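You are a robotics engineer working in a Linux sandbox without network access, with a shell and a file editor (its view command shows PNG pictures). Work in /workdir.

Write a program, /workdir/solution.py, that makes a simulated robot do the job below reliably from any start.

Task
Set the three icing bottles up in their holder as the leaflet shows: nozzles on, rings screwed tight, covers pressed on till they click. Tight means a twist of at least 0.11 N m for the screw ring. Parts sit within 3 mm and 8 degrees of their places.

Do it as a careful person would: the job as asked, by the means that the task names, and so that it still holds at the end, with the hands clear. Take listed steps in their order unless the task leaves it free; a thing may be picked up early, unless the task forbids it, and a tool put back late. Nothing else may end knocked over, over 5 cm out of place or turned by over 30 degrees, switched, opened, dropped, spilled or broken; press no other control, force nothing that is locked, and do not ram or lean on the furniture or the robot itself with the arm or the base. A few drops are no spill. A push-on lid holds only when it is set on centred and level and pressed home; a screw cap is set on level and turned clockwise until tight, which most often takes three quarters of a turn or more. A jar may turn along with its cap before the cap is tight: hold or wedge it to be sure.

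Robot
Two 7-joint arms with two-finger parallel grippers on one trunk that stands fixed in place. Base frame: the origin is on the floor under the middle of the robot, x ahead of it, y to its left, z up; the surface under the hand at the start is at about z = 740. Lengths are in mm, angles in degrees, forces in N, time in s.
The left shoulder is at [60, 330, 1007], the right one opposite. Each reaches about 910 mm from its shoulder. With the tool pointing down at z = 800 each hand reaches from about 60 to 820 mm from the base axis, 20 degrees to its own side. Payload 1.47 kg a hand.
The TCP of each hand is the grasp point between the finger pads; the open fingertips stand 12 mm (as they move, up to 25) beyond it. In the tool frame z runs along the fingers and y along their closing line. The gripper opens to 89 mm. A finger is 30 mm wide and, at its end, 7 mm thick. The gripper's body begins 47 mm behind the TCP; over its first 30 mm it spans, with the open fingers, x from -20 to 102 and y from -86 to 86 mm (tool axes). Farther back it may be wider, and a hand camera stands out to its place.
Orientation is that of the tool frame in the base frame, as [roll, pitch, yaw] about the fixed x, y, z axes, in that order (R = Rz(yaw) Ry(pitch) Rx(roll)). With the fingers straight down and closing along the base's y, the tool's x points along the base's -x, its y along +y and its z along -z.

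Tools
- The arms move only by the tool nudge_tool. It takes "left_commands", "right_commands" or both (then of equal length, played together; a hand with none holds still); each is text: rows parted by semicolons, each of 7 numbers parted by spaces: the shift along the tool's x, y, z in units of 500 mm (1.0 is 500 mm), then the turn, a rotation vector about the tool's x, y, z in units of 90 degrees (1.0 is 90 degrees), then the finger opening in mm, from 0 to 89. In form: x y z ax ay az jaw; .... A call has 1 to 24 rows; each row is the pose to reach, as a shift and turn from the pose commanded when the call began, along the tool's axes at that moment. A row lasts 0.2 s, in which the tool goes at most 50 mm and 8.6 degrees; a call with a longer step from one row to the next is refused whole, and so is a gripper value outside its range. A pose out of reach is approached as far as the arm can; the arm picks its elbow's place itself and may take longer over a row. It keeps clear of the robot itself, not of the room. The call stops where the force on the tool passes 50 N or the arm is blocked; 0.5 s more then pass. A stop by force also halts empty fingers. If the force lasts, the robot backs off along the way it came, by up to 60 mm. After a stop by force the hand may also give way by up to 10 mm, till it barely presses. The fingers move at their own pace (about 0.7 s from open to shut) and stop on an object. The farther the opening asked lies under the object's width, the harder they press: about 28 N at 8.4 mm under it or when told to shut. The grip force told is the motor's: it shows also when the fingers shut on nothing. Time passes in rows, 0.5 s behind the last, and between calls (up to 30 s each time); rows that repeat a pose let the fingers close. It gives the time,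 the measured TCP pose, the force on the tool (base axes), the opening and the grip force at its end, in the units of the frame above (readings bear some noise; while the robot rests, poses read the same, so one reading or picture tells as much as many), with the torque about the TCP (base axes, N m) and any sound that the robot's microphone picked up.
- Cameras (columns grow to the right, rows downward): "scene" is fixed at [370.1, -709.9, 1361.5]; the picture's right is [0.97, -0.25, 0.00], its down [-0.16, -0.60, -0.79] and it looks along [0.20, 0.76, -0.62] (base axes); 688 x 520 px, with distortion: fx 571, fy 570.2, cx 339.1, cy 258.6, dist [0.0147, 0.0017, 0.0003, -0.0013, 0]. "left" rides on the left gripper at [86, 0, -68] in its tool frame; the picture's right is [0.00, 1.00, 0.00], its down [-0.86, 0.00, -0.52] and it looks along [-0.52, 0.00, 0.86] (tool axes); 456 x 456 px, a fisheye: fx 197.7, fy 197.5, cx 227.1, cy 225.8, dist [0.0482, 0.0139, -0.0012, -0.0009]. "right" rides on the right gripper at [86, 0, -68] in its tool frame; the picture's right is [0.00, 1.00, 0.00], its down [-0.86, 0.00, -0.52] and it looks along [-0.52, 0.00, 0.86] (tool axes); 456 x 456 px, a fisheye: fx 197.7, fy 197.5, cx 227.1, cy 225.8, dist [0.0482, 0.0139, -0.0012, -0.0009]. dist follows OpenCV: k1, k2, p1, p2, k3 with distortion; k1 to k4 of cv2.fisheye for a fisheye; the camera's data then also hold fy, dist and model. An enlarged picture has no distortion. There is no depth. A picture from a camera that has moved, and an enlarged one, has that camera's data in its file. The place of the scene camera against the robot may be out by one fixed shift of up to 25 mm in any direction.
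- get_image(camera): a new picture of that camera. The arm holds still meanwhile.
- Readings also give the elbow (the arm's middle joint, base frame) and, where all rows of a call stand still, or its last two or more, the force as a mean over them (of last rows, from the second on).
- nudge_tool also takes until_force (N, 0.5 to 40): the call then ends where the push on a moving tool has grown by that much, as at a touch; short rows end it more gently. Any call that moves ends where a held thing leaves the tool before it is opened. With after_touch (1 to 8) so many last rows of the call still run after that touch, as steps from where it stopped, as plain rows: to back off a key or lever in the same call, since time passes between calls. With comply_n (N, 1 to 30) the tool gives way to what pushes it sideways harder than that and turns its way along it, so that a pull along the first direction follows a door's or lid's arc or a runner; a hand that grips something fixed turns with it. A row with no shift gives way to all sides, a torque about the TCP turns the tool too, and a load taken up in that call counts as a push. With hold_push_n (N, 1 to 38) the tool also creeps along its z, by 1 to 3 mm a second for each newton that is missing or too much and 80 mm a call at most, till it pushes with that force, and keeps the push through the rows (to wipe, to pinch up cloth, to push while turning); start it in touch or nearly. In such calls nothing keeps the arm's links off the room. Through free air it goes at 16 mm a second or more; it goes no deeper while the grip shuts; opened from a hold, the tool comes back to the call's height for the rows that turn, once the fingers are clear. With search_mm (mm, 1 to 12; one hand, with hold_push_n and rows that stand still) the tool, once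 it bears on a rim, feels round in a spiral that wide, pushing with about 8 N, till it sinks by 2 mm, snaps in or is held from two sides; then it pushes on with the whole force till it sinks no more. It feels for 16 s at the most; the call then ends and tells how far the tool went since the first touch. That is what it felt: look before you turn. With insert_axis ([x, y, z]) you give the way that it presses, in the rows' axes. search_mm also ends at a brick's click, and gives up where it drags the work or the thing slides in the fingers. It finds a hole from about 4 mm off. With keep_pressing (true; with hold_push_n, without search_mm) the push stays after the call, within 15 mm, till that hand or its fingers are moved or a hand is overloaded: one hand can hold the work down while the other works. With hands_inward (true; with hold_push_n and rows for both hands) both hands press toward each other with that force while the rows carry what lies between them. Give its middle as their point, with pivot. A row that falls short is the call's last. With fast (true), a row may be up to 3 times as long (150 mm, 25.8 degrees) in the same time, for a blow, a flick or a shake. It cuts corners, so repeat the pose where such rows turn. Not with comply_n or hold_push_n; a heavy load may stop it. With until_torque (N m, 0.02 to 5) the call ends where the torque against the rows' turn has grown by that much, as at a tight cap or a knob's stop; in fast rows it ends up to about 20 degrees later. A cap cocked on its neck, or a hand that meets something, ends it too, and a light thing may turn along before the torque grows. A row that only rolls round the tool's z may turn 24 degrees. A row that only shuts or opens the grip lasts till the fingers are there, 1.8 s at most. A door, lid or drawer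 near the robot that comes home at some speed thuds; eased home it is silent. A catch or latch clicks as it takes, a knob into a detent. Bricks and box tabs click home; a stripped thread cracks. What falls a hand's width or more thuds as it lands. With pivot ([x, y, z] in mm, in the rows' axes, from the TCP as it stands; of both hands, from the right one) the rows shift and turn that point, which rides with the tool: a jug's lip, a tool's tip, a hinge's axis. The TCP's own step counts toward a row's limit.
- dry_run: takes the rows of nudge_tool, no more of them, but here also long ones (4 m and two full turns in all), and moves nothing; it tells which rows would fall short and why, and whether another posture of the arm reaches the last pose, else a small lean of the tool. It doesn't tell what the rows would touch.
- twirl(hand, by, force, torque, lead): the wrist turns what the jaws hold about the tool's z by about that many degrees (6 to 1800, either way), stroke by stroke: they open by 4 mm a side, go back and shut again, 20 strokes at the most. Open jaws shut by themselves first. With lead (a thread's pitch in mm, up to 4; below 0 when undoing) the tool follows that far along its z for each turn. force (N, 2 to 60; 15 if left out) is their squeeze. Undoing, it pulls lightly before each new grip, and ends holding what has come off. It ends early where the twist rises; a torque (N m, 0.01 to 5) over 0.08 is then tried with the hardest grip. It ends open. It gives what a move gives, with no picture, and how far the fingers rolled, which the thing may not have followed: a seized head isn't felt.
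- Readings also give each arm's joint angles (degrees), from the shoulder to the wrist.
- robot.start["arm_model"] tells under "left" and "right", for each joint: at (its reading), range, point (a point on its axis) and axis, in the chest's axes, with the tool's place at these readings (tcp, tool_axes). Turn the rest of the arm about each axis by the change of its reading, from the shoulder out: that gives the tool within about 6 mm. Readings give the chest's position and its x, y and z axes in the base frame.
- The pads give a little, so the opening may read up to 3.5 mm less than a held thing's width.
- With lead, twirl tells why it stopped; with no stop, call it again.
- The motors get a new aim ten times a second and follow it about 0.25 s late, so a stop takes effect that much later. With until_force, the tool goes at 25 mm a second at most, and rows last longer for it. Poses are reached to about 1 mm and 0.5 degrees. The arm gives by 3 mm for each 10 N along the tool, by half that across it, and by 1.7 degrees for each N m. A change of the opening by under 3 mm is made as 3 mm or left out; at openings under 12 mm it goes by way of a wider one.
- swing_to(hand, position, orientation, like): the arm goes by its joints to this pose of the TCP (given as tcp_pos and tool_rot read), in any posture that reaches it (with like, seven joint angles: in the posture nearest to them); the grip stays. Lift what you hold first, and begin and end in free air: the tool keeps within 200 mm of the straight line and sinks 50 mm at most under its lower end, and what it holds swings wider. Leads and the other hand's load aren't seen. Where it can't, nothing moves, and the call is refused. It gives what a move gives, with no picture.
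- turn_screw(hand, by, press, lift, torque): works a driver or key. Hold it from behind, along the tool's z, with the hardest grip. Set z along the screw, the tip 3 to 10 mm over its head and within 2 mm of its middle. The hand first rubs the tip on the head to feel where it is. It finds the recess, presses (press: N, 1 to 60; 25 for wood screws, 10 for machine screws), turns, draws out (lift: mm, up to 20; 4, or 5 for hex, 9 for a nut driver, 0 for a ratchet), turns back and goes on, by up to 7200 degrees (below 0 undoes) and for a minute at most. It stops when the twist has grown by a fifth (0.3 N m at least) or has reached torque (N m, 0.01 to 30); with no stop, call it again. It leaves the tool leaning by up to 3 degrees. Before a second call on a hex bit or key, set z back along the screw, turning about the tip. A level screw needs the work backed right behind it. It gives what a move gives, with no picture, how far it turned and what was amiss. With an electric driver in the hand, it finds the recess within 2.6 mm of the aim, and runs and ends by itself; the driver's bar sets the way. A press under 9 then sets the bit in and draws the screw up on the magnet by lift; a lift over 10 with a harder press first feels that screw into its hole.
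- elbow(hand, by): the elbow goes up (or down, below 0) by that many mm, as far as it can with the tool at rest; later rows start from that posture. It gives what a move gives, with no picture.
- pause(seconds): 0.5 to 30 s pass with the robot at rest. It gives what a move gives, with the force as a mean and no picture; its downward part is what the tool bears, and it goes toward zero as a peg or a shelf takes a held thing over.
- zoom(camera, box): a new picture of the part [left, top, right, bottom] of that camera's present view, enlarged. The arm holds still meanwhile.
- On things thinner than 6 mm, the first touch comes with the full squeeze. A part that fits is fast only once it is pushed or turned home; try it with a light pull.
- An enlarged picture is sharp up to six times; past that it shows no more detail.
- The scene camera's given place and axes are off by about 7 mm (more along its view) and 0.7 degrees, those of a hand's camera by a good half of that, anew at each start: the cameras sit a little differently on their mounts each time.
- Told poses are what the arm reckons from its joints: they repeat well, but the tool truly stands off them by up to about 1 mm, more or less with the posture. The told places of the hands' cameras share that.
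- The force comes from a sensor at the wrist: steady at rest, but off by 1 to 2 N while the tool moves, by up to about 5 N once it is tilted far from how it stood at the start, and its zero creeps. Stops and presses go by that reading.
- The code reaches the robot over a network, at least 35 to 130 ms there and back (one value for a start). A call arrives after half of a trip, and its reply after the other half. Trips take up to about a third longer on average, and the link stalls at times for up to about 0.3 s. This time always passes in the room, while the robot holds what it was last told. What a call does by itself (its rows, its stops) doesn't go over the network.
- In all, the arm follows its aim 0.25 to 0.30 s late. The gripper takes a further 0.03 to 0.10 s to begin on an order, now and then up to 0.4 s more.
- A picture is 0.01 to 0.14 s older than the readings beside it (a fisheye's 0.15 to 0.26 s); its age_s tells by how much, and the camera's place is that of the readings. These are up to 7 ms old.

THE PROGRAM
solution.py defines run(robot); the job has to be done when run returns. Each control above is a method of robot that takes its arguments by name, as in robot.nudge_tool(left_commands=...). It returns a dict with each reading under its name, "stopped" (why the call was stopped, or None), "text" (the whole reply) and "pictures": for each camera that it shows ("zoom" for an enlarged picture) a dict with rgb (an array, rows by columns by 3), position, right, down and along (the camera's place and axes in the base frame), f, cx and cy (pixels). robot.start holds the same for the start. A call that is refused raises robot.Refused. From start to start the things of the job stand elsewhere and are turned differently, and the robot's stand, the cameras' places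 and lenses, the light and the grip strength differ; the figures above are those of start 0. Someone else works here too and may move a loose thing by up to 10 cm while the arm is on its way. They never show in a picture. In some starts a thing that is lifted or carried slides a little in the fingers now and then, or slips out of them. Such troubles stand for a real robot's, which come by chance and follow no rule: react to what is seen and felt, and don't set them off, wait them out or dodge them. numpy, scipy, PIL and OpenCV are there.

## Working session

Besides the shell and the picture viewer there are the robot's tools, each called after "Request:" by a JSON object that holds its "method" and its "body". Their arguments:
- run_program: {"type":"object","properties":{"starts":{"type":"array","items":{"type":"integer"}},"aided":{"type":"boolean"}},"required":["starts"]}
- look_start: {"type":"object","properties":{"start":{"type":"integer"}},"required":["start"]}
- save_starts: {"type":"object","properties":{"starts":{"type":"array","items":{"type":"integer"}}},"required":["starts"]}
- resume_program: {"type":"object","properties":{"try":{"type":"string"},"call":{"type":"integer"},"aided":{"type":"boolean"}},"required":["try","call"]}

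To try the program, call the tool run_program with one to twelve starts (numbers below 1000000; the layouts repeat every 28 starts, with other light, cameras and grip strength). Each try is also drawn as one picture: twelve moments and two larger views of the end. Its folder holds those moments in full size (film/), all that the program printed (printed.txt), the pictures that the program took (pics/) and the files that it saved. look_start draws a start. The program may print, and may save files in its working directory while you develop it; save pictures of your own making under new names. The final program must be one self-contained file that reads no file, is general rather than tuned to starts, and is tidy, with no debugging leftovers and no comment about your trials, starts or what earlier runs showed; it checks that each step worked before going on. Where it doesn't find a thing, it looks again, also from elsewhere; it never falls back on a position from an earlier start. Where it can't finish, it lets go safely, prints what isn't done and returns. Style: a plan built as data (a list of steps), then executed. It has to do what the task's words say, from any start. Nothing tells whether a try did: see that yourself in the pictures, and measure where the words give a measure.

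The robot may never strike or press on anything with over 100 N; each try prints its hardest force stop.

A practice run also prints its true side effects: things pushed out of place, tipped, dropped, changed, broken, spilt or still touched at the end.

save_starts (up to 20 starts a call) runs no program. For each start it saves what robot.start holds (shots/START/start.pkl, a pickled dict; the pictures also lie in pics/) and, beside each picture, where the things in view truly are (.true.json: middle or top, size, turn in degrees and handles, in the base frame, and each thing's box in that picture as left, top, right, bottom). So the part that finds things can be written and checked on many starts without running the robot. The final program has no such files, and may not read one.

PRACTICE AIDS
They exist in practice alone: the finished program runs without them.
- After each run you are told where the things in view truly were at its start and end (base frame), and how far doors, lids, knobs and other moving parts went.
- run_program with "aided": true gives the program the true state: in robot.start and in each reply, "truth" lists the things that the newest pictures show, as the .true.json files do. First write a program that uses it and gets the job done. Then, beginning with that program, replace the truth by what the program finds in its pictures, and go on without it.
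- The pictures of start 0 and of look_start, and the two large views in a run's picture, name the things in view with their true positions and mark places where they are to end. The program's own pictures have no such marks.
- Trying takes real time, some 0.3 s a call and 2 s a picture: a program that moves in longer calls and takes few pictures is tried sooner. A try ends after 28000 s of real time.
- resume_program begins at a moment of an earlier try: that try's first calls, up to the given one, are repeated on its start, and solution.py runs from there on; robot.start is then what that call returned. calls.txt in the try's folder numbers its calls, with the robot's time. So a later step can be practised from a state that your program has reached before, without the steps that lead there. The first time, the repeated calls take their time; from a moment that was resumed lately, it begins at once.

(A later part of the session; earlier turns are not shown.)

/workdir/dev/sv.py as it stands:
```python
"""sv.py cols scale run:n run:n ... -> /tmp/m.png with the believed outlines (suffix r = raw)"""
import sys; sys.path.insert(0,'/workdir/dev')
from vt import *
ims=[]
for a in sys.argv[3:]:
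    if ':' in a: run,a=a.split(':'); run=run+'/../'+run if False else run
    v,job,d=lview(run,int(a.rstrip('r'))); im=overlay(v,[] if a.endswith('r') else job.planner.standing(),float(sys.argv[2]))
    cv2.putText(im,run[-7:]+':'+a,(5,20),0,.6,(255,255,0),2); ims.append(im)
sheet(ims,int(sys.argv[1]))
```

```bash
cd /workdir; cat dev/lg.sh; grep -n "^== " runs/020_start26/log.txt | sed -n 8,24p; grep -n "sweep\|twist\|high by" runs/020_start26/log.txt | head -70 | cut -c1-90 | paste -sd' ' | sed 's/  */ /g'
```

```text
#!/bin/bash
# lg.sh RUN from to : log lines between call numbers
awk -v a=$2 -v b=$3 '{ if (match($0,/^ *#[0-9]+/)) { n=substr($0,RSTART,RLENGTH); gsub(/[ #]/,"",n); n+=0 } if (n>=a && n<=b) print }' /workdir/runs/$1/log.txt | grep -v "TEXT time" | sed -E 's/ q= \[[^]]*\]//; s/; the commanded.*//; s/stopped in row/row/; s/the force on the tool changed by as much as was asked/touch/; s/, /,/g' | cut -c1-${4:-230}
261:== mount(red ring) [call 130, t=185]
274:== take_stock() [call 134, t=190]
321:== mount(red ring) [call 160, t=220]
357:== screw(red ring) [call 178, t=251]
439:== mount(blue ring) [call 245, t=349]
475:== screw(blue ring) [call 262, t=374]
504:== take_stock() [call 280, t=402]
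551:== screw(blue ring) [call 306, t=432]
582:== take_stock() [call 325, t=467]
629:== screw(blue ring) [call 351, t=498]
661:== take_stock() [call 371, t=535]
708:== screw(blue ring) [call 397, t=564]
752:== take_stock() [call 428, t=613]
799:== screw(blue ring) [call 454, t=643]
831:== take_stock() [call 474, t=678]
878:== mount(green ring) [call 500, t=707]
920:== screw(green ring) [call 522, t=761]
62: -> reach(red bottle) high by -0.6 98: -> reach(blue bottle) high by -0.5 136: -> reach(green bottle) high by 0.2 170: -> reach(round nozzle) high by 0.6 205: -> reach(star nozzle) high by -0.2 239: -> reach(grass nozzle) high by 0.5 335: -> reach(red ring) high by 0.1 358: -> sweep(red ring) left cost=5 lean=0 angle=310 366: -> reach(red ring) high by 0.0 371: -> twist() 0.024 381: -> twist() 0.011 391: -> twist() 0.002 401: -> twist() 0.009 412: -> twist() 0.092 417: -> sweep(red ring) left cost=7 lean=0 angle=310 425: -> reach(red ring) high by 0.0 432: -> twist() 0.163 453: -> reach(blue ring) high by 0.7 476: -> sweep(blue ring) left cost=3 lean=25 angle=100 484: -> reach(blue ring) high by -0.2 489: -> twist() 0.092 494: -> sweep(blue ring) left cost=5 lean=25 angle=100 502: -> reach(blue ring) high by 7.0 552: -> sweep(blue ring) left cost=3 lean=25 angle=100 562: -> reach(blue ring) high by 0.5 567: -> twist() 0.071 572: -> sweep(blue ring) left cost=5 lean=25 angle=100 580: -> reach(blue ring) high by 6.8 630: -> sweep(blue ring) left cost=3 lean=25 angle=100 640: -> reach(blue ring) high by -0.4 645: -> twist() 0.092 651: -> sweep(blue ring) left cost=5 lean=25 angle=100 659: -> reach(blue ring) high by 6.0 709: -> sweep(blue ring) left cost=3 lean=25 angle=100 719: -> reach(blue ring) high by -0.3 724: -> twist() 0.045 736: -> twist() 0.074 742: -> sweep(blue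 ring) left cost=5 lean=25 angle=100 750: -> reach(blue ring) high by 4.6 800: -> sweep(blue ring) left cost=3 lean=25 angle=100 810: -> reach(blue ring) high by 0.3 815: -> twist() 0.080 821: -> sweep(blue ring) left cost=5 lean=25 angle=100 829: -> reach(blue ring) high by 4.4 892: -> reach(green ring) high by -0.1 921: -> sweep(green ring) left cost=9 lean=35 angle=90 929: -> reach(green ring) high by -0.1 936: -> twist() 0.050 949: -> twist() 0.066 955: -> sweep(green ring) left cost=11 lean=35 angle=90 963: -> reach(green ring) high by 6.8 1013: -> sweep(green ring) left cost=8 lean=35 angle=90 1023: -> reach(green ring) high by -0.6 1029: -> twist() 0.103 1035: -> sweep(green ring) left cost=10 lean=35 angle=90 1043: -> reach(green ring) high by 5.9 1093: -> sweep(green ring) left cost=8 lean=35 angle=90 1103: -> reach(green ring) high by -0.3 1109: -> twist() 0.056 1122: -> twist() 0.079 1128: -> sweep(green ring) left cost=11 lean=35 angle=90 1180: -> sweep(green ring) left cost=9 lean=35 angle=90 1190: -> reach(green ring) high by 0.2 1195: -> twist() 0.083 1201: -> sweep(green ring) left cost=11 lean=35 angle=90 1209: -> reach(green ring) high by 4.3 1259: -> sweep(green ring) left cost=8 lean=35 angle=90 1269: -> reach(green ring) high by -0.9 1274: -> twist() 0.062 1281: -> sweep(green ring) left cost=11 lean=35 angle=90
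```

```bash
cd /workdir; dev/lg.sh 020_start26 190 205 200; echo ...; dev/lg.sh 020_start26 228 243 200; echo ...; dev/lg.sh 020_start26 262 280 200; echo; dev/lg.sh 020_start26 404 422 200
```

```text
  #190 269.1 nudge l n=1 d=[0.0,-0.0,0.0] a=[-0.0,-0.0,-0.0] j=52  p= [654.2,81.6,856.0] [-179.7,0.2,179.8] F= [-0.2,-0.1,0.0] T= [0.01,-0.03,0.0] w= 52.1 0.0  
  #191 272.6 nudge l n=14 d=[0.0,-0.0,0.0] a=[-0.0,-0.0,50.0] j=52  p= [654.4,81.7,856.4] [-179.9,0.2,130.2] F= [0.2,-0.1,-0.4] T= [0.02,0.02,0.0] w= 52.1 0.0  
  #192 273.4 nudge l n=1 d=[-0.8,-1.3,-0.3] a=[-0.2,0.2,0.6] j=52  p= [653.5,80.6,856.0] [-179.9,0.2,129.3] F= [0.1,0.0,-0.1] T= [0.0,0.01,-0.01] w= 52.1 0.2  
  #193 274.4 nudge l n=1 d=[-0.0,0.0,0.0] a=[-0.0,0.0,-0.0] j=0  p= [653.6,80.7,856.1] [-179.9,0.2,129.3] F= [0.2,0.1,0.0] T= [-0.01,0.02,-0.02] w= 38.1 26.2  
  #194 275.2 nudge l n=1 d=[0.0,0.1,9.1] a=[-0.0,0.0,-0.0] j=0  p= [654.6,80.2,856.2] [-179.9,0.4,129.3] F= [-4.4,2.1,12.0] T= [0.04,0.25,-0.02] w= 38.1 25.6  
  #195 276.0 nudge l n=1 d=[1.5,-0.7,1.7] a=[-0.0,0.2,-0.0] j=0  p= [654.3,80.2,856.1] [179.7,0.4,129.3] F= [-2.4,0.9,13.5] T= [-0.08,0.16,0.0] w= 38.1 26.3  
  #196 279.4 nudge l n=14 d=[0.0,-0.0,0.0] a=[-0.0,0.0,-50.0] j=0 {'until_torque': 0.25} p= [654.3,80.6,853.9] [179.9,0.4,179.3] F= [0.2,1.1,10.0] T= [-0.06,0.11,0.01] w= 38.1 26.2  
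  -> twist() 0.011
  #197 280.2 nudge l n=1 d=[-0.1,0.1,-6.4] a=[0.0,0.0,-0.0] j=0  p= [653.4,80.6,853.9] [179.8,0.4,179.3] F= [1.3,-0.3,2.5] T= [-0.07,-0.08,0.02] w= 38.1 25.9  
  #198 281.0 nudge l n=1 d=[-1.1,-0.0,-1.7] a=[0.1,0.0,0.0] j=0  p= [653.6,80.4,853.9] [179.7,0.2,179.2] F= [0.7,-0.2,0.5] T= [-0.09,-0.06,0.02] w= 38.1 26.0  
  #199 282.2 nudge l n=1 d=[0.0,0.0,0.0] a=[0.0,-0.0,0.0] j=52  p= [653.4,81.0,853.2] [-179.9,-0.1,179.2] F= [0.1,0.1,-0.2] T= [-0.02,0.01,0.0] w= 52.1 0.2  
  #200 285.6 nudge l n=14 d=[0.0,0.0,0.0] a=[0.0,0.0,50.0] j=52  p= [653.5,80.8,854.2] [179.9,-0.1,129.4] F= [-0.1,0.2,-0.1] T= [-0.01,-0.01,-0.01] w= 52.1 0.0  
  #201 286.4 nudge l n=1 d=[-0.6,-0.0,-0.8] a=[0.0,-0.1,-0.2] j=52  p= [653.4,80.7,854.2] [179.8,-0.2,129.1] F= [0.2,0.0,0.0] T= [0.0,0.02,0.0] w= 52.1 0.0  
  #202 288.1 nudge l n=1 d=[0.0,0.0,0.0] a=[-0.0,0.0,0.0] j=0  p= [653.5,80.7,854.2] [179.9,-0.1,129.6] F= [-0.1,0.2,-0.2] T= [-0.02,-0.01,-0.02] w= 37.5 26.0  
  #203 288.9 nudge l n=1 d=[-0.0,0.0,9.2] a=[0.0,0.0,-0.0] j=0  p= [654.4,80.4,854.2] [179.9,0.0,129.6] F= [-4.4,1.7,11.5] T= [0.08,0.2,-0.02] w= 37.5 25.5  
  #204 289.7 nudge l n=1 d=[1.3,-0.8,2.0] a=[-0.0,0.1,0.0] j=0  p= [654.4,80.4,854.1] [179.8,0.2,129.6] F= [-3.9,1.9,13.8] T= [0.0,0.23,-0.01] w= 37.5 25.8  
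  #205 293.1 nudge l n=14 d=[0.0,0.0,0.0] a=[0.0,0.0,-50.0] j=0 {'until_torque': 0.25} p= [654.5,80.9,852.4] [179.9,0.2,179.8] F= [-0.3,1.7,11.7] T= [0.0,0.09,0.0] w= 37.5 25.9  
  -> twist() 0.002
...
  #228 326.6 nudge l n=4 d=[-0.2,0.0,-117.0] a=[0.0,0.0,0.0] j=52  p= [654.0,80.9,966.1] [-179.9,0.1,-180.0] F= [0.2,0.3,-0.4] T= [-0.03,0.01,0.0] w= 52.1 0.2  
  -> sweep(red ring) left cost=7 lean=0 angle=310
  reach(red ring) 
    #229 333.6 swing l to=[653.3,80.6,966.5] like=[23,36,0,66,0,78,153]  p= [653.5,80.8,966.4] [180.0,0.0,129.8] F= [0.0,0.1,-0.4] T= [-0.03,0.0,0.0] w= 52.1 0.1  
    #230 334.9 nudge l n=3 d=[-0.0,-0.3,56.8] a=[0.0,0.0,-0.2] j=34  p= [652.6,80.2,909.5] [-179.9,0.0,130.3] F= [0.0,0.2,0.1] T= [-0.02,-0.01,0.0] w= 34.0 0.0  
    #231 look l r=43 px=0.19 age=0.188
    -> refind(red ring) like=0.57 moved=[-2.1,1.2,0.0] err=[-0.8,-0.3,-1.0] ttilt=0
    #232 335.8 nudge l n=1 d=[2.1,-0.1,-0.1] a=[-0.1,0.0,0.3] j=34  p= [651.7,82.2,910.0] [180.0,0.1,129.8] F= [-0.2,-0.1,-0.3] T= [0.01,-0.02,0.0] w= 34.0 0.0  
    #233 338.2 nudge l n=9 d=[0.0,-0.7,42.6] a=[-0.0,0.1,-0.2] j=34 {'until_force': 6} p= [651.4,81.5,867.4] [180.0,0.0,129.8] F= [-0.1,-0.1,0.4] T= [0.02,-0.03,0.0] w= 34.0 0.2  
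  -> reach(red ring) high by 0.0
  #234 339.4 nudge l n=1 d=[0.0,0.0,0.0] a=[-0.0,-0.0,-0.0] j=0  p= [651.3,81.5,868.0] [180.0,0.1,130.3] F= [0.1,0.4,1.4] T= [-0.03,-0.01,0.01] w= 27.5 26.1  
  #235 340.2 nudge l n=1 d=[0.0,0.1,10.0] a=[0.0,0.0,0.0] j=0  p= [652.4,81.2,868.0] [-180.0,0.4,130.3] F= [-3.7,2.0,15.0] T= [0.0,0.21,-0.02] w= 27.5 26.1  
  #236 341.0 nudge l n=1 d=[1.5,-0.8,9.1] a=[-0.0,0.3,0.0] j=0  p= [652.8,80.9,867.9] [179.7,0.4,130.2] F= [-5.8,2.9,25.6] T= [-0.03,0.41,-0.04] w= 27.5 25.9  
  #237 341.8 nudge l n=1 d=[2.2,-1.1,2.5] a=[0.3,0.3,-0.1] j=0  p= [652.0,81.5,867.7] [179.6,0.7,130.2] F= [-2.2,2.1,26.6] T= [-0.08,0.07,-0.01] w= 27.5 25.9  
  #238 342.6 nudge l n=1 d=[0.8,-0.6,1.9] a=[0.4,0.6,-0.1] j=0  p= [652.2,81.3,867.7] [179.7,0.3,130.2] F= [-1.9,1.9,28.4] T= [-0.08,0.02,-0.01] w= 27.5 26.2  
  #239 343.6 nudge l n=2 d=[0.0,0.0,0.0] a=[-0.0,0.0,40.0] j=0 {'until_torque': 0.25} p= [653.2,81.3,867.6] [179.8,0.2,90.9] F= [-0.9,1.4,28.5] T= [0.01,0.1,0.16] w= 27.5 26.1  
  -> twist() 0.163
  #240 344.4 nudge l n=1 d=[0.1,-0.0,-17.9] a=[-0.0,-0.0,-0.0] j=0  p= [650.1,82.8,867.7] [179.9,-0.1,90.4] F= [4.3,-1.0,6.2] T= [-0.11,-0.38,0.01] w= 27.5 26.2  
  #241 345.2 nudge l n=1 d=[-1.6,3.6,-4.0] a=[-0.1,-0.3,-0.5] j=0  p= [651.1,82.3,867.9] [-179.4,-0.3,90.9] F= [1.1,0.6,2.6] T= [0.02,-0.29,-0.02] w= 27.5 26.1  
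  #242 346.0 nudge l n=1 d=[-0.9,2.2,-1.8] a=[-0.8,-0.5,0.0] j=0  p= [652.3,81.3,867.9] [-179.5,-0.3,91.0] F= [-1.8,1.8,3.7] T= [0.08,0.08,-0.02] w= 27.5 25.7  
  #243 346.8 nudge l n=1 d=[0.2,0.7,-2.5] a=[-0.7,-0.5,0.1] j=0  p= [652.3,81.4,868.2] [-179.8,0.4,91.0] F= [-1.3,1.1,-1.7] T= [0.08,0.11,-0.01] w= 27.5 26.6  
...
    #262 look l r=63 px=0.28 age=0.195
    -> sits(blue ring) True like=0.55 off=[0.0,0.0,0.0] err=[1.1,0.6,-0.5] ttilt=0
== screw(blue ring) [call 262,t=374]
  -> sweep(blue ring) left cost=3 lean=25 angle=100
  reach(blue ring) 
    #263 376.5 swing l to=[736.8,86.9,970.6] like=[25,41,0,64,-23,62,64]  p= [736.7,86.7,970.0] [179.9,-24.8,29.9] F= [-0.2,0.5,-0.5] T= [-0.05,-0.06,-0.06] w= 52.1 0.0  
    #264 378.5 nudge l n=3 d=[-23.8,-0.2,51.9] a=[0.1,0.2,-0.1] j=52  p= [737.3,87.5,913.4] [-179.9,-25.3,30.2] F= [-0.4,0.6,-0.3] T= [-0.05,-0.08,-0.06] w= 52.1 0.0  
    #265 look l r=43 px=0.19 age=0.196
    -> refind(blue ring) like=0.58 moved=[-0.5,0.1,0.0] err=[0.6,0.7,-0.5] ttilt=0
    #266 379.5 nudge l n=1 d=[-1.2,-0.1,0.0] a=[-0.2,-0.3,0.2] j=52  p= [736.0,86.8,913.8] [179.7,-24.9,29.9] F= [-0.4,0.1,-0.6] T= [0.0,-0.1,-0.05] w= 52.1 0.1  
    #267 382.3 nudge l n=11 d=[-21.2,-0.2,46.7] a=[0.3,0.1,-0.1] j=52 {'until_force': 6} p= [735.8,87.0,862.3] [-179.9,-24.9,29.9] F= [-0.6,0.3,-0.1] T= [-0.04,-0.09,-0.06] w= 52.1 0.1  
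  -> reach(blue ring) high by -0.2
  #268 383.3 nudge l n=1 d=[-0.0,-0.0,-0.0] a=[0.0,0.0,-0.0] j=0  p= [735.8,87.1,862.3] [-179.9,-24.9,29.9] F= [-0.1,0.2,0.1] T= [-0.01,-0.03,-0.05] w= 37.5 26.4  
  #269 384.1 nudge l n=1 d=[-3.7,0.0,8.1] a=[0.0,0.0,-0.0] j=0  p= [736.2,86.9,862.2] [-179.7,-25.0,29.9] F= [-4.7,1.9,10.0] T= [0.19,0.28,-0.03] w= 37.5 25.8  
  #270 384.9 nudge l n=1 d=[-1.7,-0.8,2.2] a=[-0.2,-0.1,0.0] j=0  p= [736.3,86.8,862.2] [-179.8,-25.2,29.9] F= [-4.8,1.7,13.3] T= [0.26,0.28,-0.03] w= 37.5 25.2  
  #271 388.6 nudge l n=15 d=[1.6,-1.8,0.7] a=[-42.6,0.3,90.5] j=0 {'until_torque': 0.25} p= [736.8,88.7,861.6] [179.9,-25.8,-69.9] F= [-3.0,0.2,11.9] T= [-0.21,0.12,0.04] w= 37.5 25.9  
  -> twist() 0.092
  #272 389.4 nudge l n=1 d=[3.3,0.3,-7.0] a=[0.0,-0.0,0.0] j=0  p= [736.6,88.7,861.7] [179.9,-25.7,-70.0] F= [0.4,-0.3,3.0] T= [-0.15,-0.09,0.02] w= 37.5 26.2  
  #273 390.2 nudge l n=1 d=[1.1,-0.3,-2.0] a=[0.0,0.1,-0.1] j=0  p= [736.3,89.2,861.6] [179.9,-25.8,-70.0] F= [-0.3,-1.2,1.4] T= [-0.13,-0.1,0.04] w= 37.5 26.0  
  #274 391.2 nudge l n=1 d=[0.0,0.0,0.0] a=[0.0,0.0,-0.0] j=52  p= [736.0,89.8,860.2] [179.6,-25.4,-69.8] F= [-0.5,0.2,-0.1] T= [-0.05,-0.07,0.03] w= 52.1 0.0  
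  #275 393.4 nudge l n=4 d=[47.4,0.7,-99.8] a=[0.0,-0.0,-0.0] j=52  p= [735.7,90.5,970.2] [179.8,-25.6,-69.9] F= [-0.5,-0.1,-0.5] T= [-0.03,-0.07,0.04] w= 52.1 0.1  
  -> sweep(blue ring) left cost=5 lean=25 angle=100
  reach(blue ring) 
    #276 396.9 swing l to=[736.1,86.8,970.6] like=[26,41,0,64,-23,62,64]  p= [736.4,87.1,970.4] [-179.9,-25.0,29.9] F= [-0.2,0.3,-0.6] T= [-0.02,-0.05,-0.05] w= 52.1 0.1  
    #277 398.3 nudge l n=3 d=[-23.9,0.1,50.3] a=[-0.1,-0.0,-0.1] j=34  p= [736.4,86.7,913.8] [-179.9,-25.0,29.9] F= [-0.4,0.0,-0.4] T= [0.01,-0.07,-0.04] w= 34.0 0.0  
    #278 look l r=43 px=0.19 age=0.197
    -> refind(blue ring) like=0.37 moved=[-1.8,0.9,0.0] err=[-1.2,0.6,-8.0] ttilt=0
    #279 399.2 nudge l n=1 d=[-0.8,-2.0,-1.4] a=[-0.1,-0.0,-0.1] j=34  p= [734.2,88.0,915.2] [-180.0,-25.0,29.9] F= [-0.2,0.2,-0.6] T= [0.0,-0.07,-0.04] w= 34.0 0.0  
    #280 402.1 nudge l n=10 d=[-18.5,0.3,39.6] a=[0.0,-0.0,-0.1] j=34 {'until_force': 6} p= [734.4,87.3,878.5] [179.6,-25.2,30.2] F= [-0.6,0.7,0.7] T= [-0.05,-0.1,-0.06] w= 34.0 0.1 STOP row 10 (left 
  -> reach(blue ring) high by 7.0
  TROUBLE in screw(blue ring) the blue ring stands too high 
== take_stock() [call 280,t=402]
  let_go() 
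  survey() 

  #404 579.1 nudge l n=1 d=[-0.0,0.0,0.0] a=[-0.0,-0.0,0.0] j=0  p= [733.6,85.9,860.6] [-180.0,-25.0,30.5] F= [-0.4,0.3,-0.2] T= [-0.04,-0.08,-0.05] w= 37.5 25.9  
  #405 579.9 nudge l n=1 d=[-3.9,0.0,8.3] a=[-0.0,-0.0,0.0] j=0  p= [734.6,85.5,860.5] [179.9,-25.1,30.5] F= [-3.2,1.5,9.5] T= [0.08,0.16,-0.04] w= 37.5 25.7  
  #406 580.7 nudge l n=1 d=[-2.1,-1.1,2.4] a=[0.1,-0.1,-0.0] j=0  p= [734.5,85.6,860.5] [179.8,-25.3,30.6] F= [-3.3,1.8,12.7] T= [0.09,0.2,-0.06] w= 37.5 25.9  
  #407 584.5 nudge l n=15 d=[0.4,-2.1,0.2] a=[-42.7,-0.3,90.4] j=0 {'until_torque': 0.25} p= [735.1,89.5,859.9] [-179.9,-25.7,-69.6] F= [1.5,1.3,11.1] T= [-0.07,-0.05,-0.02] w= 37.5 26.0  
  -> twist() 0.045
  #408 585.3 nudge l n=1 d=[3.1,-0.3,-6.5] a=[0.0,-0.0,-0.0] j=0  p= [734.3,89.7,860.0] [179.9,-25.6,-69.5] F= [1.7,0.6,3.3] T= [-0.16,-0.22,0.03] w= 37.5 25.7  
  #409 586.1 nudge l n=1 d=[1.5,-0.9,-1.9] a=[0.2,0.1,0.1] j=0  p= [734.4,89.5,860.1] [179.9,-25.4,-69.5] F= [2.3,1.2,2.3] T= [-0.11,-0.25,0.03] w= 37.5 25.9  
  #410 586.9 nudge l n=1 d=[1.0,-1.0,-1.4] a=[0.2,0.3,0.1] j=0  p= [734.1,89.3,860.2] [-179.9,-25.4,-69.6] F= [0.9,1.4,0.6] T= [0.0,-0.17,0.02] w= 37.5 25.5  
  #411 587.9 nudge l n=1 d=[0.0,0.0,0.0] a=[-0.0,-0.0,0.0] j=52  p= [734.3,88.1,859.9] [179.7,-25.6,-69.6] F= [-0.3,0.2,-0.4] T= [-0.05,-0.05,0.02] w= 52.1 0.0  
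  #412 591.7 nudge l n=15 d=[1.7,1.1,0.8] a=[43.2,0.5,-90.2] j=52  p= [733.6,85.9,859.5] [179.9,-25.7,30.4] F= [-0.3,0.1,-0.6] T= [0.01,-0.05,-0.04] w= 52.1 0.1  
  #413 592.5 nudge l n=1 d=[0.3,-0.1,-0.6] a=[0.1,-0.7,-0.1] j=52  p= [733.8,86.7,860.9] [180.0,-24.9,30.2] F= [-0.6,0.3,-0.9] T= [-0.03,-0.12,-0.07] w= 52.1 0.0  
  #414 594.0 nudge l n=1 d=[0.0,0.0,0.0] a=[-0.0,0.0,0.0] j=0  p= [733.9,86.8,860.7] [180.0,-24.9,30.2] F= [-0.5,0.3,-0.3] T= [-0.04,-0.08,-0.06] w= 38.1 25.8  
  #415 594.9 nudge l n=1 d=[-3.9,0.0,8.3] a=[-0.0,0.0,0.0] j=0  p= [735.3,86.1,860.7] [179.8,-25.1,30.4] F= [-3.2,1.6,9.3] T= [0.05,0.08,-0.05] w= 38.1 25.8  
  #416 595.6 nudge l n=1 d=[-2.3,-1.6,2.5] a=[0.1,-0.2,0.2] j=0  p= [734.9,86.4,860.6] [179.5,-25.3,30.5] F= [-1.6,0.9,11.8] T= [0.02,0.04,-0.06] w= 38.1 25.9  
  #417 596.5 nudge l n=1 d=[-1.4,-1.0,1.2] a=[0.4,-0.4,0.3] j=0  p= [735.1,86.3,860.6] [179.6,-25.0,30.4] F= [-0.4,0.3,13.2] T= [-0.01,-0.14,-0.06] w= 38.1 25.4  
  #418 600.1 nudge l n=15 d=[-0.2,-0.9,-0.1] a=[-42.3,-0.6,90.6] j=0 {'until_torque': 0.25} p= [735.2,88.4,860.1] [179.8,-25.1,-69.3] F= [3.1,-0.3,13.4] T= [-0.11,-0.22,0.01] w= 38.1 25.7  
  -> twist() 0.074
  #419 600.9 nudge l n=1 d=[3.9,-0.3,-7.7] a=[0.0,-0.0,-0.0] j=0  p= [734.1,89.3,860.0] [179.5,-24.7,-69.2] F= [4.2,-0.1,3.6] T= [-0.07,-0.35,0.03] w= 38.1 25.4  
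  #420 601.7 nudge l n=1 d=[2.4,-1.2,-1.7] a=[0.3,0.4,0.1] j=0  p= [734.3,89.1,860.0] [179.5,-24.6,-69.5] F= [2.6,1.5,2.2] T= [0.09,-0.22,0.01] w= 38.1 26.3  
  #421 602.5 nudge l n=1 d=[1.6,-1.0,-1.1] a=[0.4,0.5,-0.2] j=0  p= [734.9,88.6,860.1] [179.4,-24.9,-69.2] F= [0.7,2.9,1.6] T= [0.07,-0.07,-0.03] w= 38.1 25.2  
  #422 603.5 nudge l n=1 d=[0.0,0.0,0.0] a=[0.0,0.0,-0.0] j=52  p= [733.9,86.8,858.9] [179.4,-24.9,-69.2] F= [-0.1,0.3,-0.4] T= [-0.07,-0.02,0.01] w= 52.1 0.0  
```

```bash
cd /workdir; grep -n "^== \|TROUBLE\|REFUSED" runs/020_start27/log.txt | sed -n '14,40p' | cut -c1-330
```

```text
598:== mount(red cover) [call 360, t=555]
621:      REFUSED swing_to it found no way there; nothing moved {'hand': 'right', 'position': [609.9148737209747, -31.665041656832294, 1021.1082684128265], 'orientation': [-7.629070275600377, -84.3485818094312, -52.63212424837761], 'like': [4.422760638952084, 57.88211225049538, 0.1034000745319218, 59.16839696232795, 83.232225209
622:      TROUBLE in carry(39.0) swing_to was refused: it found no way there; nothing moved 
623:    TROUBLE in insert() swing_to was refused: it found no way there; nothing moved 
624:  TROUBLE in mount(red cover) swing_to was refused: it found no way there; nothing moved 
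625:== take_stock() [call 370, t=571]
686:== mount(red cover) [call 403, t=612]
728:== press(red cover) [call 425, t=663]
736:      TROUBLE in refind(red cover) the red cover is not where it was 0.19
737:    TROUBLE in reach(red cover) the red cover is not where it was 
738:  TROUBLE in press(red cover) the red cover is not where it was 
739:== take_stock() [call 429, t=672]
787:== press(red cover) [call 456, t=700]
795:      TROUBLE in refind(red cover) the red cover is not where it was 0.22
796:    TROUBLE in reach(red cover) the red cover is not where it was 
797:  TROUBLE in press(red cover) the red cover is not where it was 
798:== take_stock() [call 460, t=711]
846:== press(red cover) [call 487, t=739]
854:      TROUBLE in refind(red cover) the red cover is not where it was 0.22
855:    TROUBLE in reach(red cover) the red cover is not where it was 
856:  TROUBLE in press(red cover) the red cover is not where it was 
857:== take_stock() [call 491, t=750]
905:== press(red cover) [call 518, t=778]
913:      TROUBLE in refind(red cover) the red cover is not where it was 0.23
914:    TROUBLE in reach(red cover) the red cover is not where it was 
915:  TROUBLE in press(red cover) the red cover is not where it was 
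916:== take_stock() [call 522, t=788]
```

```bash
cd /workdir; sed -n '599,621p' runs/020_start27/log.txt | sed -E 's/F= .* q=/q=/; s/, /,/g' | cut -c1-260; echo; dev/lg.sh 020_start27 370 377 200 | tail -15; echo; dev/lg.sh 020_start27 403 429 240 | tail -52
```

```text
  -> route(red cover) right cost=21 lean=0 direct=True
  take(red cover) 
    reach(red cover) 
      park() 
        #361 558.2 swing l to=[269.9,540.3,1010.0] like=[-45,-36,0,142,0,74,0]  p= [269.3,540.4,1009.9] [179.7,-0.1,44.8] q= [-44,-36,-1,142,-1,74,0]  
      #362 561.5 swing r to=[736.5,-181.0,966.5] like=[12,61,0,23,0,96,31]  p= [735.7,-180.9,965.9] [-179.9,-0.1,-18.9] q= [13,60,0,24,0,95,31]  
      #363 look r r=150 px=0.75 age=0.189
      -> refind(red cover) like=0.65 moved=[-0.7,-2.6,0.0] err=[-0.1,0.3,-0.6] ttilt=96
      -> refind(green cover) like=0.64 moved=[-0.5,-0.1,0.0] err=[-0.3,0.8,-0.6] ttilt=96
      #364 563.6 nudge r n=5 d=[0.6,2.9,157.8] a=[-0.1,-0.1,0.1] j=47  p= [735.4,-183.7,808.0] [-179.9,0.0,-19.0] q= [13,56,-1,59,1,65,31]  
      #365 look r r=47 px=0.21 age=0.195
      -> refind(red cover) like=0.64 moved=[-0.0,-0.2,0.0] err=[-0.2,-0.0,-0.6] ttilt=96
      #366 564.6 nudge r n=1 d=[0.4,0.1,-0.1] a=[-0.1,0.0,0.2] j=47  p= [735.5,-184.1,808.7] [-179.9,-0.1,-19.0] q= [13,56,-1,59,1,65,31]  
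      #367 567.1 nudge r n=9 d=[0.1,-0.1,42.7] a=[-0.1,-0.1,0.2] j=47 {'until_force': 6} p= [735.7,-184.5,765.6] [179.7,0.3,-19.5] q= [13,60,-1,59,1,62,31]  
    -> reach(red cover) high by -0.4
    #368 568.7 nudge r n=1 d=[0.0,0.0,0.0] a=[0.0,0.0,-0.0] j=0  p= [735.8,-184.5,765.8] [179.7,0.3,-19.5] q= [13,60,-1,59,1,62,31]  
    #369 look r r=47 px=0.22 age=0.218
  -> take(red cover) err=[0.4,1.2,-1.5] ttilt=96 tilt=95.9 corr=[1.5,-0.6,10.1]
  insert() 
    carry(39.0) 
      -> low_way(red cover) None
      #370 571.1 nudge r n=6 d=[-1.1,1.1,-202.2] a=[0.0,0.0,-0.0] j=0  p= [733.8,-184.4,968.6] [179.8,0.1,-19.4] q= [12,62,-1,22,1,97,32]  
      REFUSED swing_to it found no way there; nothing moved {'hand': 'right','position': [609.9148737209747,-31.665041656832294,1021.1082684128265],'orientation': [-7.629070275600377,-84.3485818094312,-52.63212424837761],'like': [4.422760638952084,57.882112250

== take_stock() [call 370,t=571]
  let_go() 
    lay_down() 
      carry(20) 
        -> low_way(red cover) None
        #371 574.2 swing r to=[428.2,-79.9,968.0] like=[34,-4,0,121,0,63,35]  p= [428.0,-79.7,968.0] [179.6,0.6,-0.8] F= [-0.7,-0.1,0.1] T= [-0.01,-0.1,-0.01] w= 33.3 27.8  
        #372 575.9 nudge r n=5 d=[2.1,-1.1,182.2] a=[0.1,0.2,-0.1] j=0  p= [429.2,-79.3,786.1] [179.8,0.1,-0.8] F= [-0.5,0.3,0.2] T= [-0.07,-0.1,0.01] w= 33.3 28.2  
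      #373 look r r=47 px=0.22 age=0.196
      -> refit_held() sup=0.60 moved=[-0.4,0.1,-0.3] tool=[-0.4,-0.0,0.4] turn=[-0.0,-0.1,0.1] err=[-0.3,0.6,-1.6] ttilt=96
        #374 577.1 nudge r n=1 d=[-0.6,0.6,-0.0] a=[0.0,-0.2,-0.2] j=0  p= [428.5,-80.9,785.8] [179.8,0.2,-0.3] F= [-0.9,-0.1,0.1] T= [0.01,-0.14,0.01] w= 33.3 27.5  
        #375 579.9 nudge r n=10 d=[0.1,-1.0,23.7] a=[0.0,-0.1,0.3] j=0 {'until_force': 4} p= [428.1,-80.2,764.5] [179.8,0.2,-0.8] F= [-1.0,-0.3,0.3] T= [0.02,-0.15,0.0] w= 33.3 27.9 STOP row 10 (right
      -> lower(20) gap -1.6
      release() 
        #376 580.9 nudge r n=1 d=[0.0,0.0,-0.0] a=[0.0,-0.0,0.0] j=47  p= [428.1,-80.2,764.5] [179.8,0.2,-0.8] F= [-1.0,-0.3,0.0] T= [0.04,-0.14,0.0] w= 47.2 0.1  
        #377 582.9 nudge r n=6 d=[-0.7,0.7,-202.1] a=[0.0,-0.0,0.0] j=47  p= [429.3,-79.2,967.3] [179.8,0.1,-0.8] F= [-1.0,-0.2,0.2] T= [0.01,-0.15,0.0] w= 47.2 0.0  

  take(red cover) 
    reach(red cover) 
      #404 617.5 swing l to=[433.9,-75.8,969.1] like=[44,23,0,85,8,81,40]  p= [434.0,-76.8,968.1] [-179.8,11.9,-1.9] F= [0.1,-0.3,0.1] T= [0.04,0.02,-0.01] w= 34.3 0.0  
      #405 look l r=150 px=0.80 age=0.169
      -> refind(red cover) like=0.65 moved=[0.7,-1.7,0.0] err=[0.7,-0.4,-0.6] ttilt=96
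      #406 620.3 nudge l n=5 d=[33.0,1.2,153.8] a=[-0.2,-0.1,-0.2] j=47  p= [433.8,-76.7,812.1] [179.8,11.9,-1.3] F= [0.3,-0.4,0.0] T= [0.07,0.05,-0.01] w= 47.2 0.2  
      #407 look l r=47 px=0.21 age=0.183
      -> refind(red cover) like=0.63 moved=[0.4,-0.1,0.0] err=[1.0,-0.5,-0.6] ttilt=96
      #408 621.3 nudge l n=1 d=[1.4,0.9,1.1] a=[0.3,-0.1,0.3] j=47  p= [435.5,-78.1,810.8] [-179.9,12.1,-1.8] F= [0.1,0.3,-0.2] T= [-0.01,0.05,0.0] w= 47.2 0.0  
      #409 623.8 nudge l n=9 d=[8.3,-0.4,41.6] a=[-0.1,0.1,-0.1] j=47 {'until_force': 6} p= [434.8,-77.8,768.4] [179.8,12.0,-1.9] F= [0.4,-0.1,0.3] T= [0.02,0.05,-0.01] w= 47.2 0.1  
    -> reach(red cover) high by -0.0
    #410 625.4 nudge l n=1 d=[-0.0,0.0,0.0] a=[0.0,0.0,-0.0] j=0  p= [434.9,-77.3,768.2] [179.8,12.0,-1.8] F= [0.6,-0.2,0.2] T= [0.03,0.08,0.0] w= 33.3 27.7  
    #411 look l r=47 px=0.23 age=0.182
  -> take(red cover) err=[1.3,-0.3,-0.6] ttilt=96 tilt=96.0 corr=[1.1,-1.6,1.2]
  insert() 
    carry(39.0) 
      -> low_way(red cover) [787,829,872,888,905,913,916,920,924,918,912]
      #412 626.5 nudge l n=1 d=[-3.8,0.1,-17.9] a=[0.0,0.0,0.0] j=0  p= [434.4,-77.5,785.8] [179.9,12.0,-1.8] F= [0.2,-0.1,-0.2] T= [0.03,0.05,-0.01] w= 33.3 27.6  
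      #413 632.1 nudge l n=24 d=[106.7,-57.3,-164.5] a=[-64.5,28.0,78.6] j=0  p= [575.0,-24.5,924.8] [123.9,-50.5,-54.8] F= [0.8,0.0,-0.5] T= [-0.02,0.04,-0.09] w= 33.3 27.6  
      #414 634.2 nudge l n=6 d=[-4.1,-32.6,-21.6] a=[7.3,17.8,31.8] j=0  p= [610.2,-10.6,912.0] [-170.9,-83.8,-114.4] F= [0.5,-0.1,0.0] T= [0.03,0.0,-0.08] w= 33.3 27.4  
      -> arm_clear(red cover) True
      #415 635.0 nudge l n=1 d=[-8.8,0.6,1.5] a=[0.2,0.1,-0.4] j=0  p= [609.2,-11.4,903.3] [-173.9,-84.1,-111.3] F= [0.6,0.1,0.4] T= [0.08,0.0,-0.08] w= 33.3 27.3  
    #416 look l r=70 px=0.36 age=0.173
    -> refit_held() sup=0.60 moved=[0.8,-0.7,-0.7] tool=[-0.7,-1.0,0.5] turn=[-0.0,0.1,-0.2] err=[0.7,-1.4,1.3] ttilt=0
    -> refind(red ring) like=0.3 moved=[2.1,3.0,0.0] err=[2.4,4.6,0.0] ttilt=0
      #417 636.2 nudge l n=1 d=[1.2,-0.6,-4.5] a=[0.0,-0.2,0.1] j=0  p= [611.1,-7.0,904.2] [-174.2,-84.1,-111.1] F= [-0.1,0.1,0.2] T= [0.05,-0.02,0.0] w= 33.3 27.6  
      #418 640.3 nudge l n=18 d=[-41.9,0.5,4.7] a=[0.1,-0.2,0.2] j=0 {'until_force': 4} p= [611.1,-8.0,871.7] [-173.1,-83.8,-111.7] F= [0.2,-0.8,1.4] T= [-0.01,0.01,-0.1] w= 33.3 27.7 STOP row 17 (left hand): touch; the  
    -> lower(39.0) gap 5.7
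    feel_in() 
      #419 657.5 nudge l n=2 d=[-0.0,-0.0,0.0] a=[0.0,0.0,-0.0] j=0 {'hold_push_n': 8,'search_mm': 4} p= [611.2,-6.7,867.9] [-162.9,-84.7,-122.5] F= [0.3,-1.8,7.6] T= [-0.18,0.0,-0.08] w= 33.3 27.2  
      #420 658.4 nudge l n=1 d=[-9.0,0.1,1.0] a=[-0.0,0.0,0.0] j=0  p= [612.2,-7.5,867.4] [-161.4,-85.2,-124.2] F= [-3.1,0.1,20.1] T= [-0.16,0.15,-0.04] w= 33.3 28.0  
    -> click_home(red cover,22) False
    release() 
      #421 659.2 nudge l n=1 d=[12.3,0.0,-0.9] a=[-0.0,-0.0,-0.0] j=0  p= [610.8,-6.2,868.1] [-167.7,-84.7,-117.8] F= [0.3,-2.0,3.6] T= [-0.13,-0.03,-0.08] w= 33.3 27.3  
      #422 660.1 nudge l n=1 d=[2.2,-1.8,0.9] a=[-0.1,0.6,0.4] j=0  p= [613.2,-6.1,867.8] [-163.5,-84.9,-122.1] F= [-0.3,-0.2,1.2] T= [-0.01,0.03,-0.07] w= 33.3 27.3  
      #423 661.2 nudge l n=1 d=[-0.0,0.0,-0.0] a=[-0.0,-0.0,0.0] j=47  p= [613.4,-6.0,867.7] [-163.4,-84.9,-122.1] F= [0.5,-0.3,0.1] T= [0.03,-0.01,-0.08] w= 47.2 0.1  
      #424 662.7 nudge l n=4 d=[139.6,-3.6,-11.9] a=[-0.0,-0.0,0.0] j=47  p= [613.3,-5.7,1008.4] [-164.2,-84.8,-121.3] F= [0.7,-0.2,0.1] T= [0.03,0.0,-0.1] w= 47.2 0.1  
    #425 look l r=67 px=0.36 age=0.179
    -> sits(red cover) True like=0.37 off=[0.0,0.0,0.0] err=[1.6,-0.8,-2.1] ttilt=14
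== press(red cover) [call 425,t=663]
  -> sweep(red cover) right cost=4 lean=0 angle=320
  reach(red cover) 
    park() 
      #426 666.7 swing l to=[269.9,540.3,1010.0] like=[-45,-36,0,142,0,74,0]  p= [269.9,540.1,1010.0] [-179.9,0.0,45.2] F= [0.4,-0.3,0.0] T= [0.05,0.07,0.01] w= 47.2 0.0  
    #427 670.7 swing r to=[609.6,-17.8,977.2] like=[30,33,0,69,0,77,-160]  p= [610.0,-17.1,977.2] [-179.9,0.1,-170.0] F= [-1.1,-0.2,0.1] T= [0.0,-0.16,0.01] w= 47.2 0.1  
    #428 672.0 nudge r n=3 d=[0.6,-0.5,54.5] a=[-0.1,0.1,-0.0] j=0  p= [609.2,-18.5,922.5] [-179.9,0.1,-170.1] F= [-1.0,-0.2,0.0] T= [0.01,-0.13,0.01] w= 0.0 23.6  
    #429 look r r=47 px=0.21 age=0.202
      TROUBLE in refind(red cover) the red cover is not where it was 0.19
    TROUBLE in reach(red cover) the red cover is not where it was 
  TROUBLE in press(red cover) the red cover is not where it was 
== take_stock() [call 429,t=672]
  let_go() 
```

```bash
cd /workdir; python3 dev/sv.py 3 1 020_start27:416 416r 425 429 020_start23:371 2>/dev/null || python3 dev/sv.py 2 1.5 020_start27:416 416r 425 429
```

```text
(no output)
```

View /tmp/m.png

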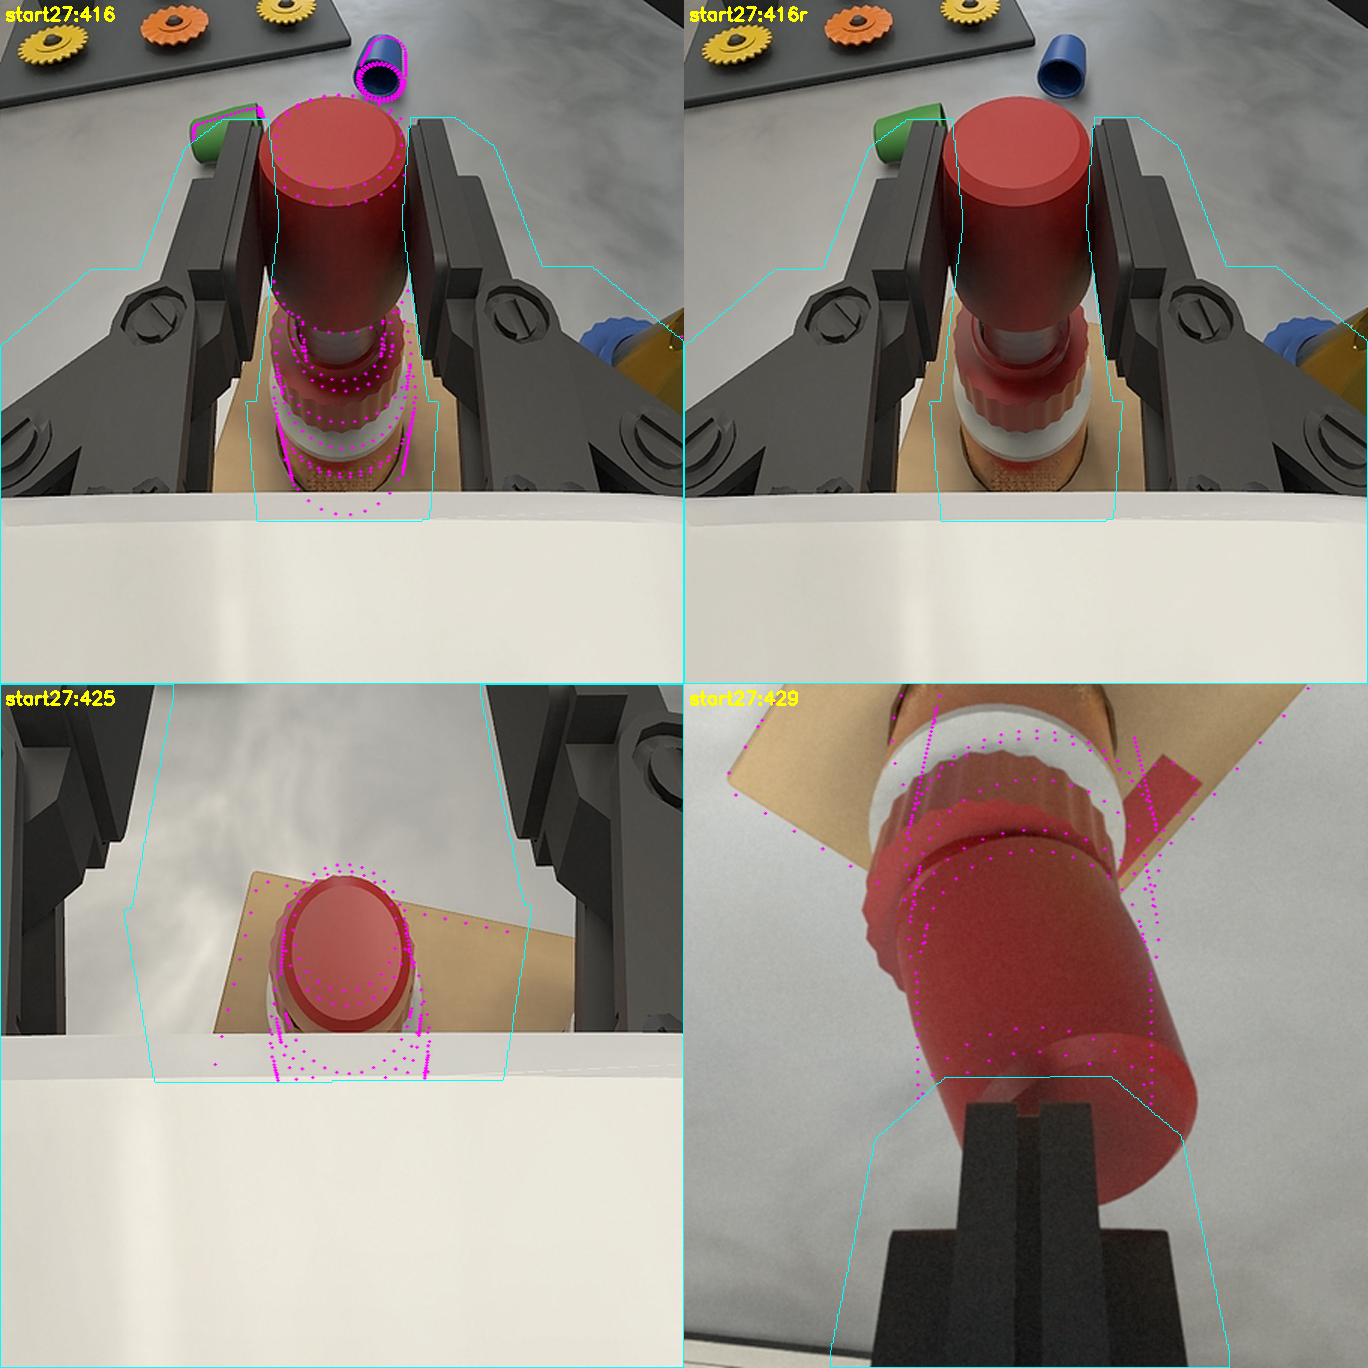

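```bash
cd /workdir; grep -n "TROUBLE" runs/020_start28/log.txt | head -3 | cut -c1-200; n=$(grep -B30 -m1 "TROUBLE" runs/020_start28/log.txt | grep -o "#[0-9]*" | tail -1 | tr -d '#'); dev/lg.sh 020_start28 $((n-5)) $((n+1)) 220; grep -A14 "^-> survey\|^  -> survey" runs/020_start28/log.txt | grep "blue cover\|green cover\|green ring"; grep "^== " runs/020_start28/log.txt | tail -14
```

```text
655:      TROUBLE in carry(39.0) the blue cover is not in the fingers as it should be 
656:    TROUBLE in insert() the blue cover is not in the fingers as it should be 
657:  TROUBLE in mount(blue cover) the blue cover is not in the fingers as it should be 
      #378 594.7 nudge r n=1 d=[-1.1,0.3,0.6] a=[0.1,-0.2,0.5] j=47  p= [706.6,-171.2,810.0] [-179.8,-11.8,-53.1] F= [-0.4,-0.1,0.2] T= [0.02,-0.06,0.01] w= 47.3 0.0  
      #379 597.1 nudge r n=9 d=[-8.6,-0.1,40.7] a=[-0.2,0.2,-0.1] j=47 {'until_force': 6} p= [706.0,-171.2,768.1] [179.8,-12.2,-53.0] F= [-0.2,-0.1,0.4] T= [0.03,-0.03,0.02] w= 47.3 0.0  
    -> reach(blue cover) high by -0.3
    #380 598.1 nudge r n=1 d=[0.0,-0.0,0.0] a=[-0.0,0.0,-0.0] j=0  p= [706.0,-171.2,768.1] [179.8,-12.1,-53.0] F= [-0.2,0.0,0.4] T= [0.01,-0.03,0.02] w= 33.2 23.4  
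    #381 look r r=47 px=0.22 age=0.239
  -> take(blue cover) err=[1.4,-1.2,-1.6] ttilt=96 tilt=96.2 corr=[-1.3,-0.9,-6.4]
  insert() 
    carry(39.0) 
      -> low_way(blue cover) [786,836,858,920,922,963,943,915]
      #382 599.9 nudge r n=1 d=[3.8,0.1,-17.9] a=[-0.0,0.0,0.0] j=0  p= [706.7,-172.1,786.3] [179.8,-12.1,-53.0] F= [-0.3,0.1,0.4] T= [0.0,-0.06,0.01] w= 33.2 24.3  
      #383 601.4 nudge r n=24 d=[-79.7,15.6,-155.9] a=[-46.1,36.4,-113.7] j=0  p= [692.5,-158.1,829.2] [168.8,-17.0,-31.9] F= [-0.2,0.0,0.7] T= [0.03,-0.03,0.02] w= 0.0 19.0 STOP row 5 (right hand): the held thing left t
      TROUBLE in carry(39.0) the blue cover is not in the fingers as it should be 
    TROUBLE in insert() the blue cover is not in the fingers as it should be 
  TROUBLE in mount(blue cover) the blue cover is not in the fingers as it should be 
== take_stock() [call 383,t=601]
  let_go() 
    #384 603.2 nudge r n=1 d=[0.0,-0.0,-0.0] a=[0.0,-0.0,0.0] j=14  p= [692.5,-157.6,829.5] [168.8,-17.0,-31.9] F= [-0.3,0.1,0.7] T= [0.02,-0.03,0.03] w= 14.1 0.1  
  survey() 
      blue cover ([707.0, -172.6, 755.4], 96) m=False err=[0.0, -0.6, -0.6] ttilt=96
      green ring ([428.6, -216.3, 752.5], 0) m=False err=[-1.4, -0.3, -0.5] ttilt=0
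      green cover ([455.0, -135.1, 755.4], 96) m=False err=[-1.0, -0.1, -0.6] ttilt=96
      blue cover ([678.1, -143.7, 755.4], 96) m=False err=[0.1, 0.3, -0.6] ttilt=96
      green ring ([600.5, -115.9, 836.0], 0) m=True err=[-0.5, 1.1, 0.0] ttilt=0
      green cover ([454.6, -135.1, 755.4], 96) m=False err=[-1.4, -0.1, -0.6] ttilt=96
== mount(blue cover) [call 410, t=632]
      blue cover ([677.9, -143.8, 755.4], 96) m=False err=[-0.1, 0.2, -0.6] ttilt=96
      green ring ([600.7, -115.8, 836.0], 0) m=True err=[-0.3, 1.2, 0.0] ttilt=0
      green cover ([454.7, -134.9, 755.4], 96) m=False err=[-1.3, 0.1, -0.6] ttilt=96
== mount(blue cover) [call 435, t=679]
      blue cover ([677.7, -144.3, 755.4], 96) m=False err=[-0.3, -0.3, -0.6] ttilt=96
      green ring ([600.8, -116.5, 836.0], 0) m=True err=[-0.2, 0.5, 0.0] ttilt=0
      green cover ([455.2, -134.9, 755.4], 96) m=False err=[-0.8, 0.1, -0.6] ttilt=96
== mount(blue cover) [call 460, t=723]
      blue cover ([677.6, -143.8, 755.4], 96) m=False err=[-0.4, 0.2, -0.6] ttilt=96
      green ring ([600.9, -116.3, 836.0], 0) m=True err=[-0.1, 0.7, 0.0] ttilt=0
      green cover ([455.5, -135.1, 755.4], 96) m=False err=[-0.5, -0.1, -0.6] ttilt=96
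== mount(blue cover) [call 485, t=764]
      blue cover ([677.5, -144.3, 755.4], 96) m=False err=[-0.5, -0.3, -0.6] ttilt=96
      green ring ([600.8, -116.6, 836.0], 0) m=True err=[-0.2, 0.4, 0.0] ttilt=0
      green cover ([455.3, -135.3, 755.4], 96) m=False err=[-0.7, -0.3, -0.6] ttilt=96
== mount(green cover) [call 510, t=807]
      blue cover ([677.7, -144.6, 755.4], 96) m=False err=[-0.3, -0.6, -0.6] ttilt=96
      green ring ([600.2, -116.4, 836.0], 0) m=True err=[-0.8, -0.4, 0.0] ttilt=0
      green cover ([600.2, -116.4, 863.8], 0) m=True err=[-0.8, -0.4, -0.1] ttilt=0
      blue cover ([677.8, -144.1, 755.4], 96) m=False err=[-0.2, -0.1, -0.6] ttilt=96
      green ring ([600.3, -116.1, 836.0], 0) m=True err=[-0.7, -0.1, 0.0] ttilt=0
      green cover ([600.3, -116.1, 863.8], 0) m=True err=[-0.7, -0.1, -0.1] ttilt=0
      blue cover ([677.2, -144.1, 755.4], 96) m=False err=[-0.8, -0.1, -0.6] ttilt=96
      green ring ([600.0, -116.1, 836.0], 0) m=True err=[-1.0, -0.1, 0.0] ttilt=0
      green cover ([600.0, -116.1, 863.8], 0) m=True err=[-1.0, -0.1, -0.1] ttilt=0
      blue cover ([678.3, -144.4, 755.4], 96) m=False err=[0.3, -0.4, -0.6] ttilt=96
      green ring ([600.6, -116.8, 836.0], 0) m=True err=[-0.4, -0.8, 0.0] ttilt=0
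      green cover ([600.6, -116.8, 863.8], 0) m=True err=[-0.4, -0.8, -0.1] ttilt=0
      blue cover ([677.6, -144.1, 755.4], 96) m=False err=[-0.4, -0.1, -0.6] ttilt=96
      green ring ([600.4, -116.1, 836.0], 0) m=True err=[-0.6, -0.1, 0.0] ttilt=0
      green cover ([600.4, -116.1, 863.8], 0) m=True err=[-0.6, -0.1, -0.1] ttilt=0
== take_stock() [call 410, t=632]
== mount(blue cover) [call 435, t=679]
== take_stock() [call 435, t=679]
== mount(blue cover) [call 460, t=723]
== take_stock() [call 460, t=723]
== mount(blue cover) [call 485, t=764]
== take_stock() [call 485, t=764]
== mount(green cover) [call 510, t=807]
== inspect() [call 531, t=838]
== inspect() [call 556, t=863]
== inspect() [call 581, t=893]
== inspect() [call 606, t=924]
== inspect() [call 631, t=954]
== withdraw() [call 656, t=986]
```

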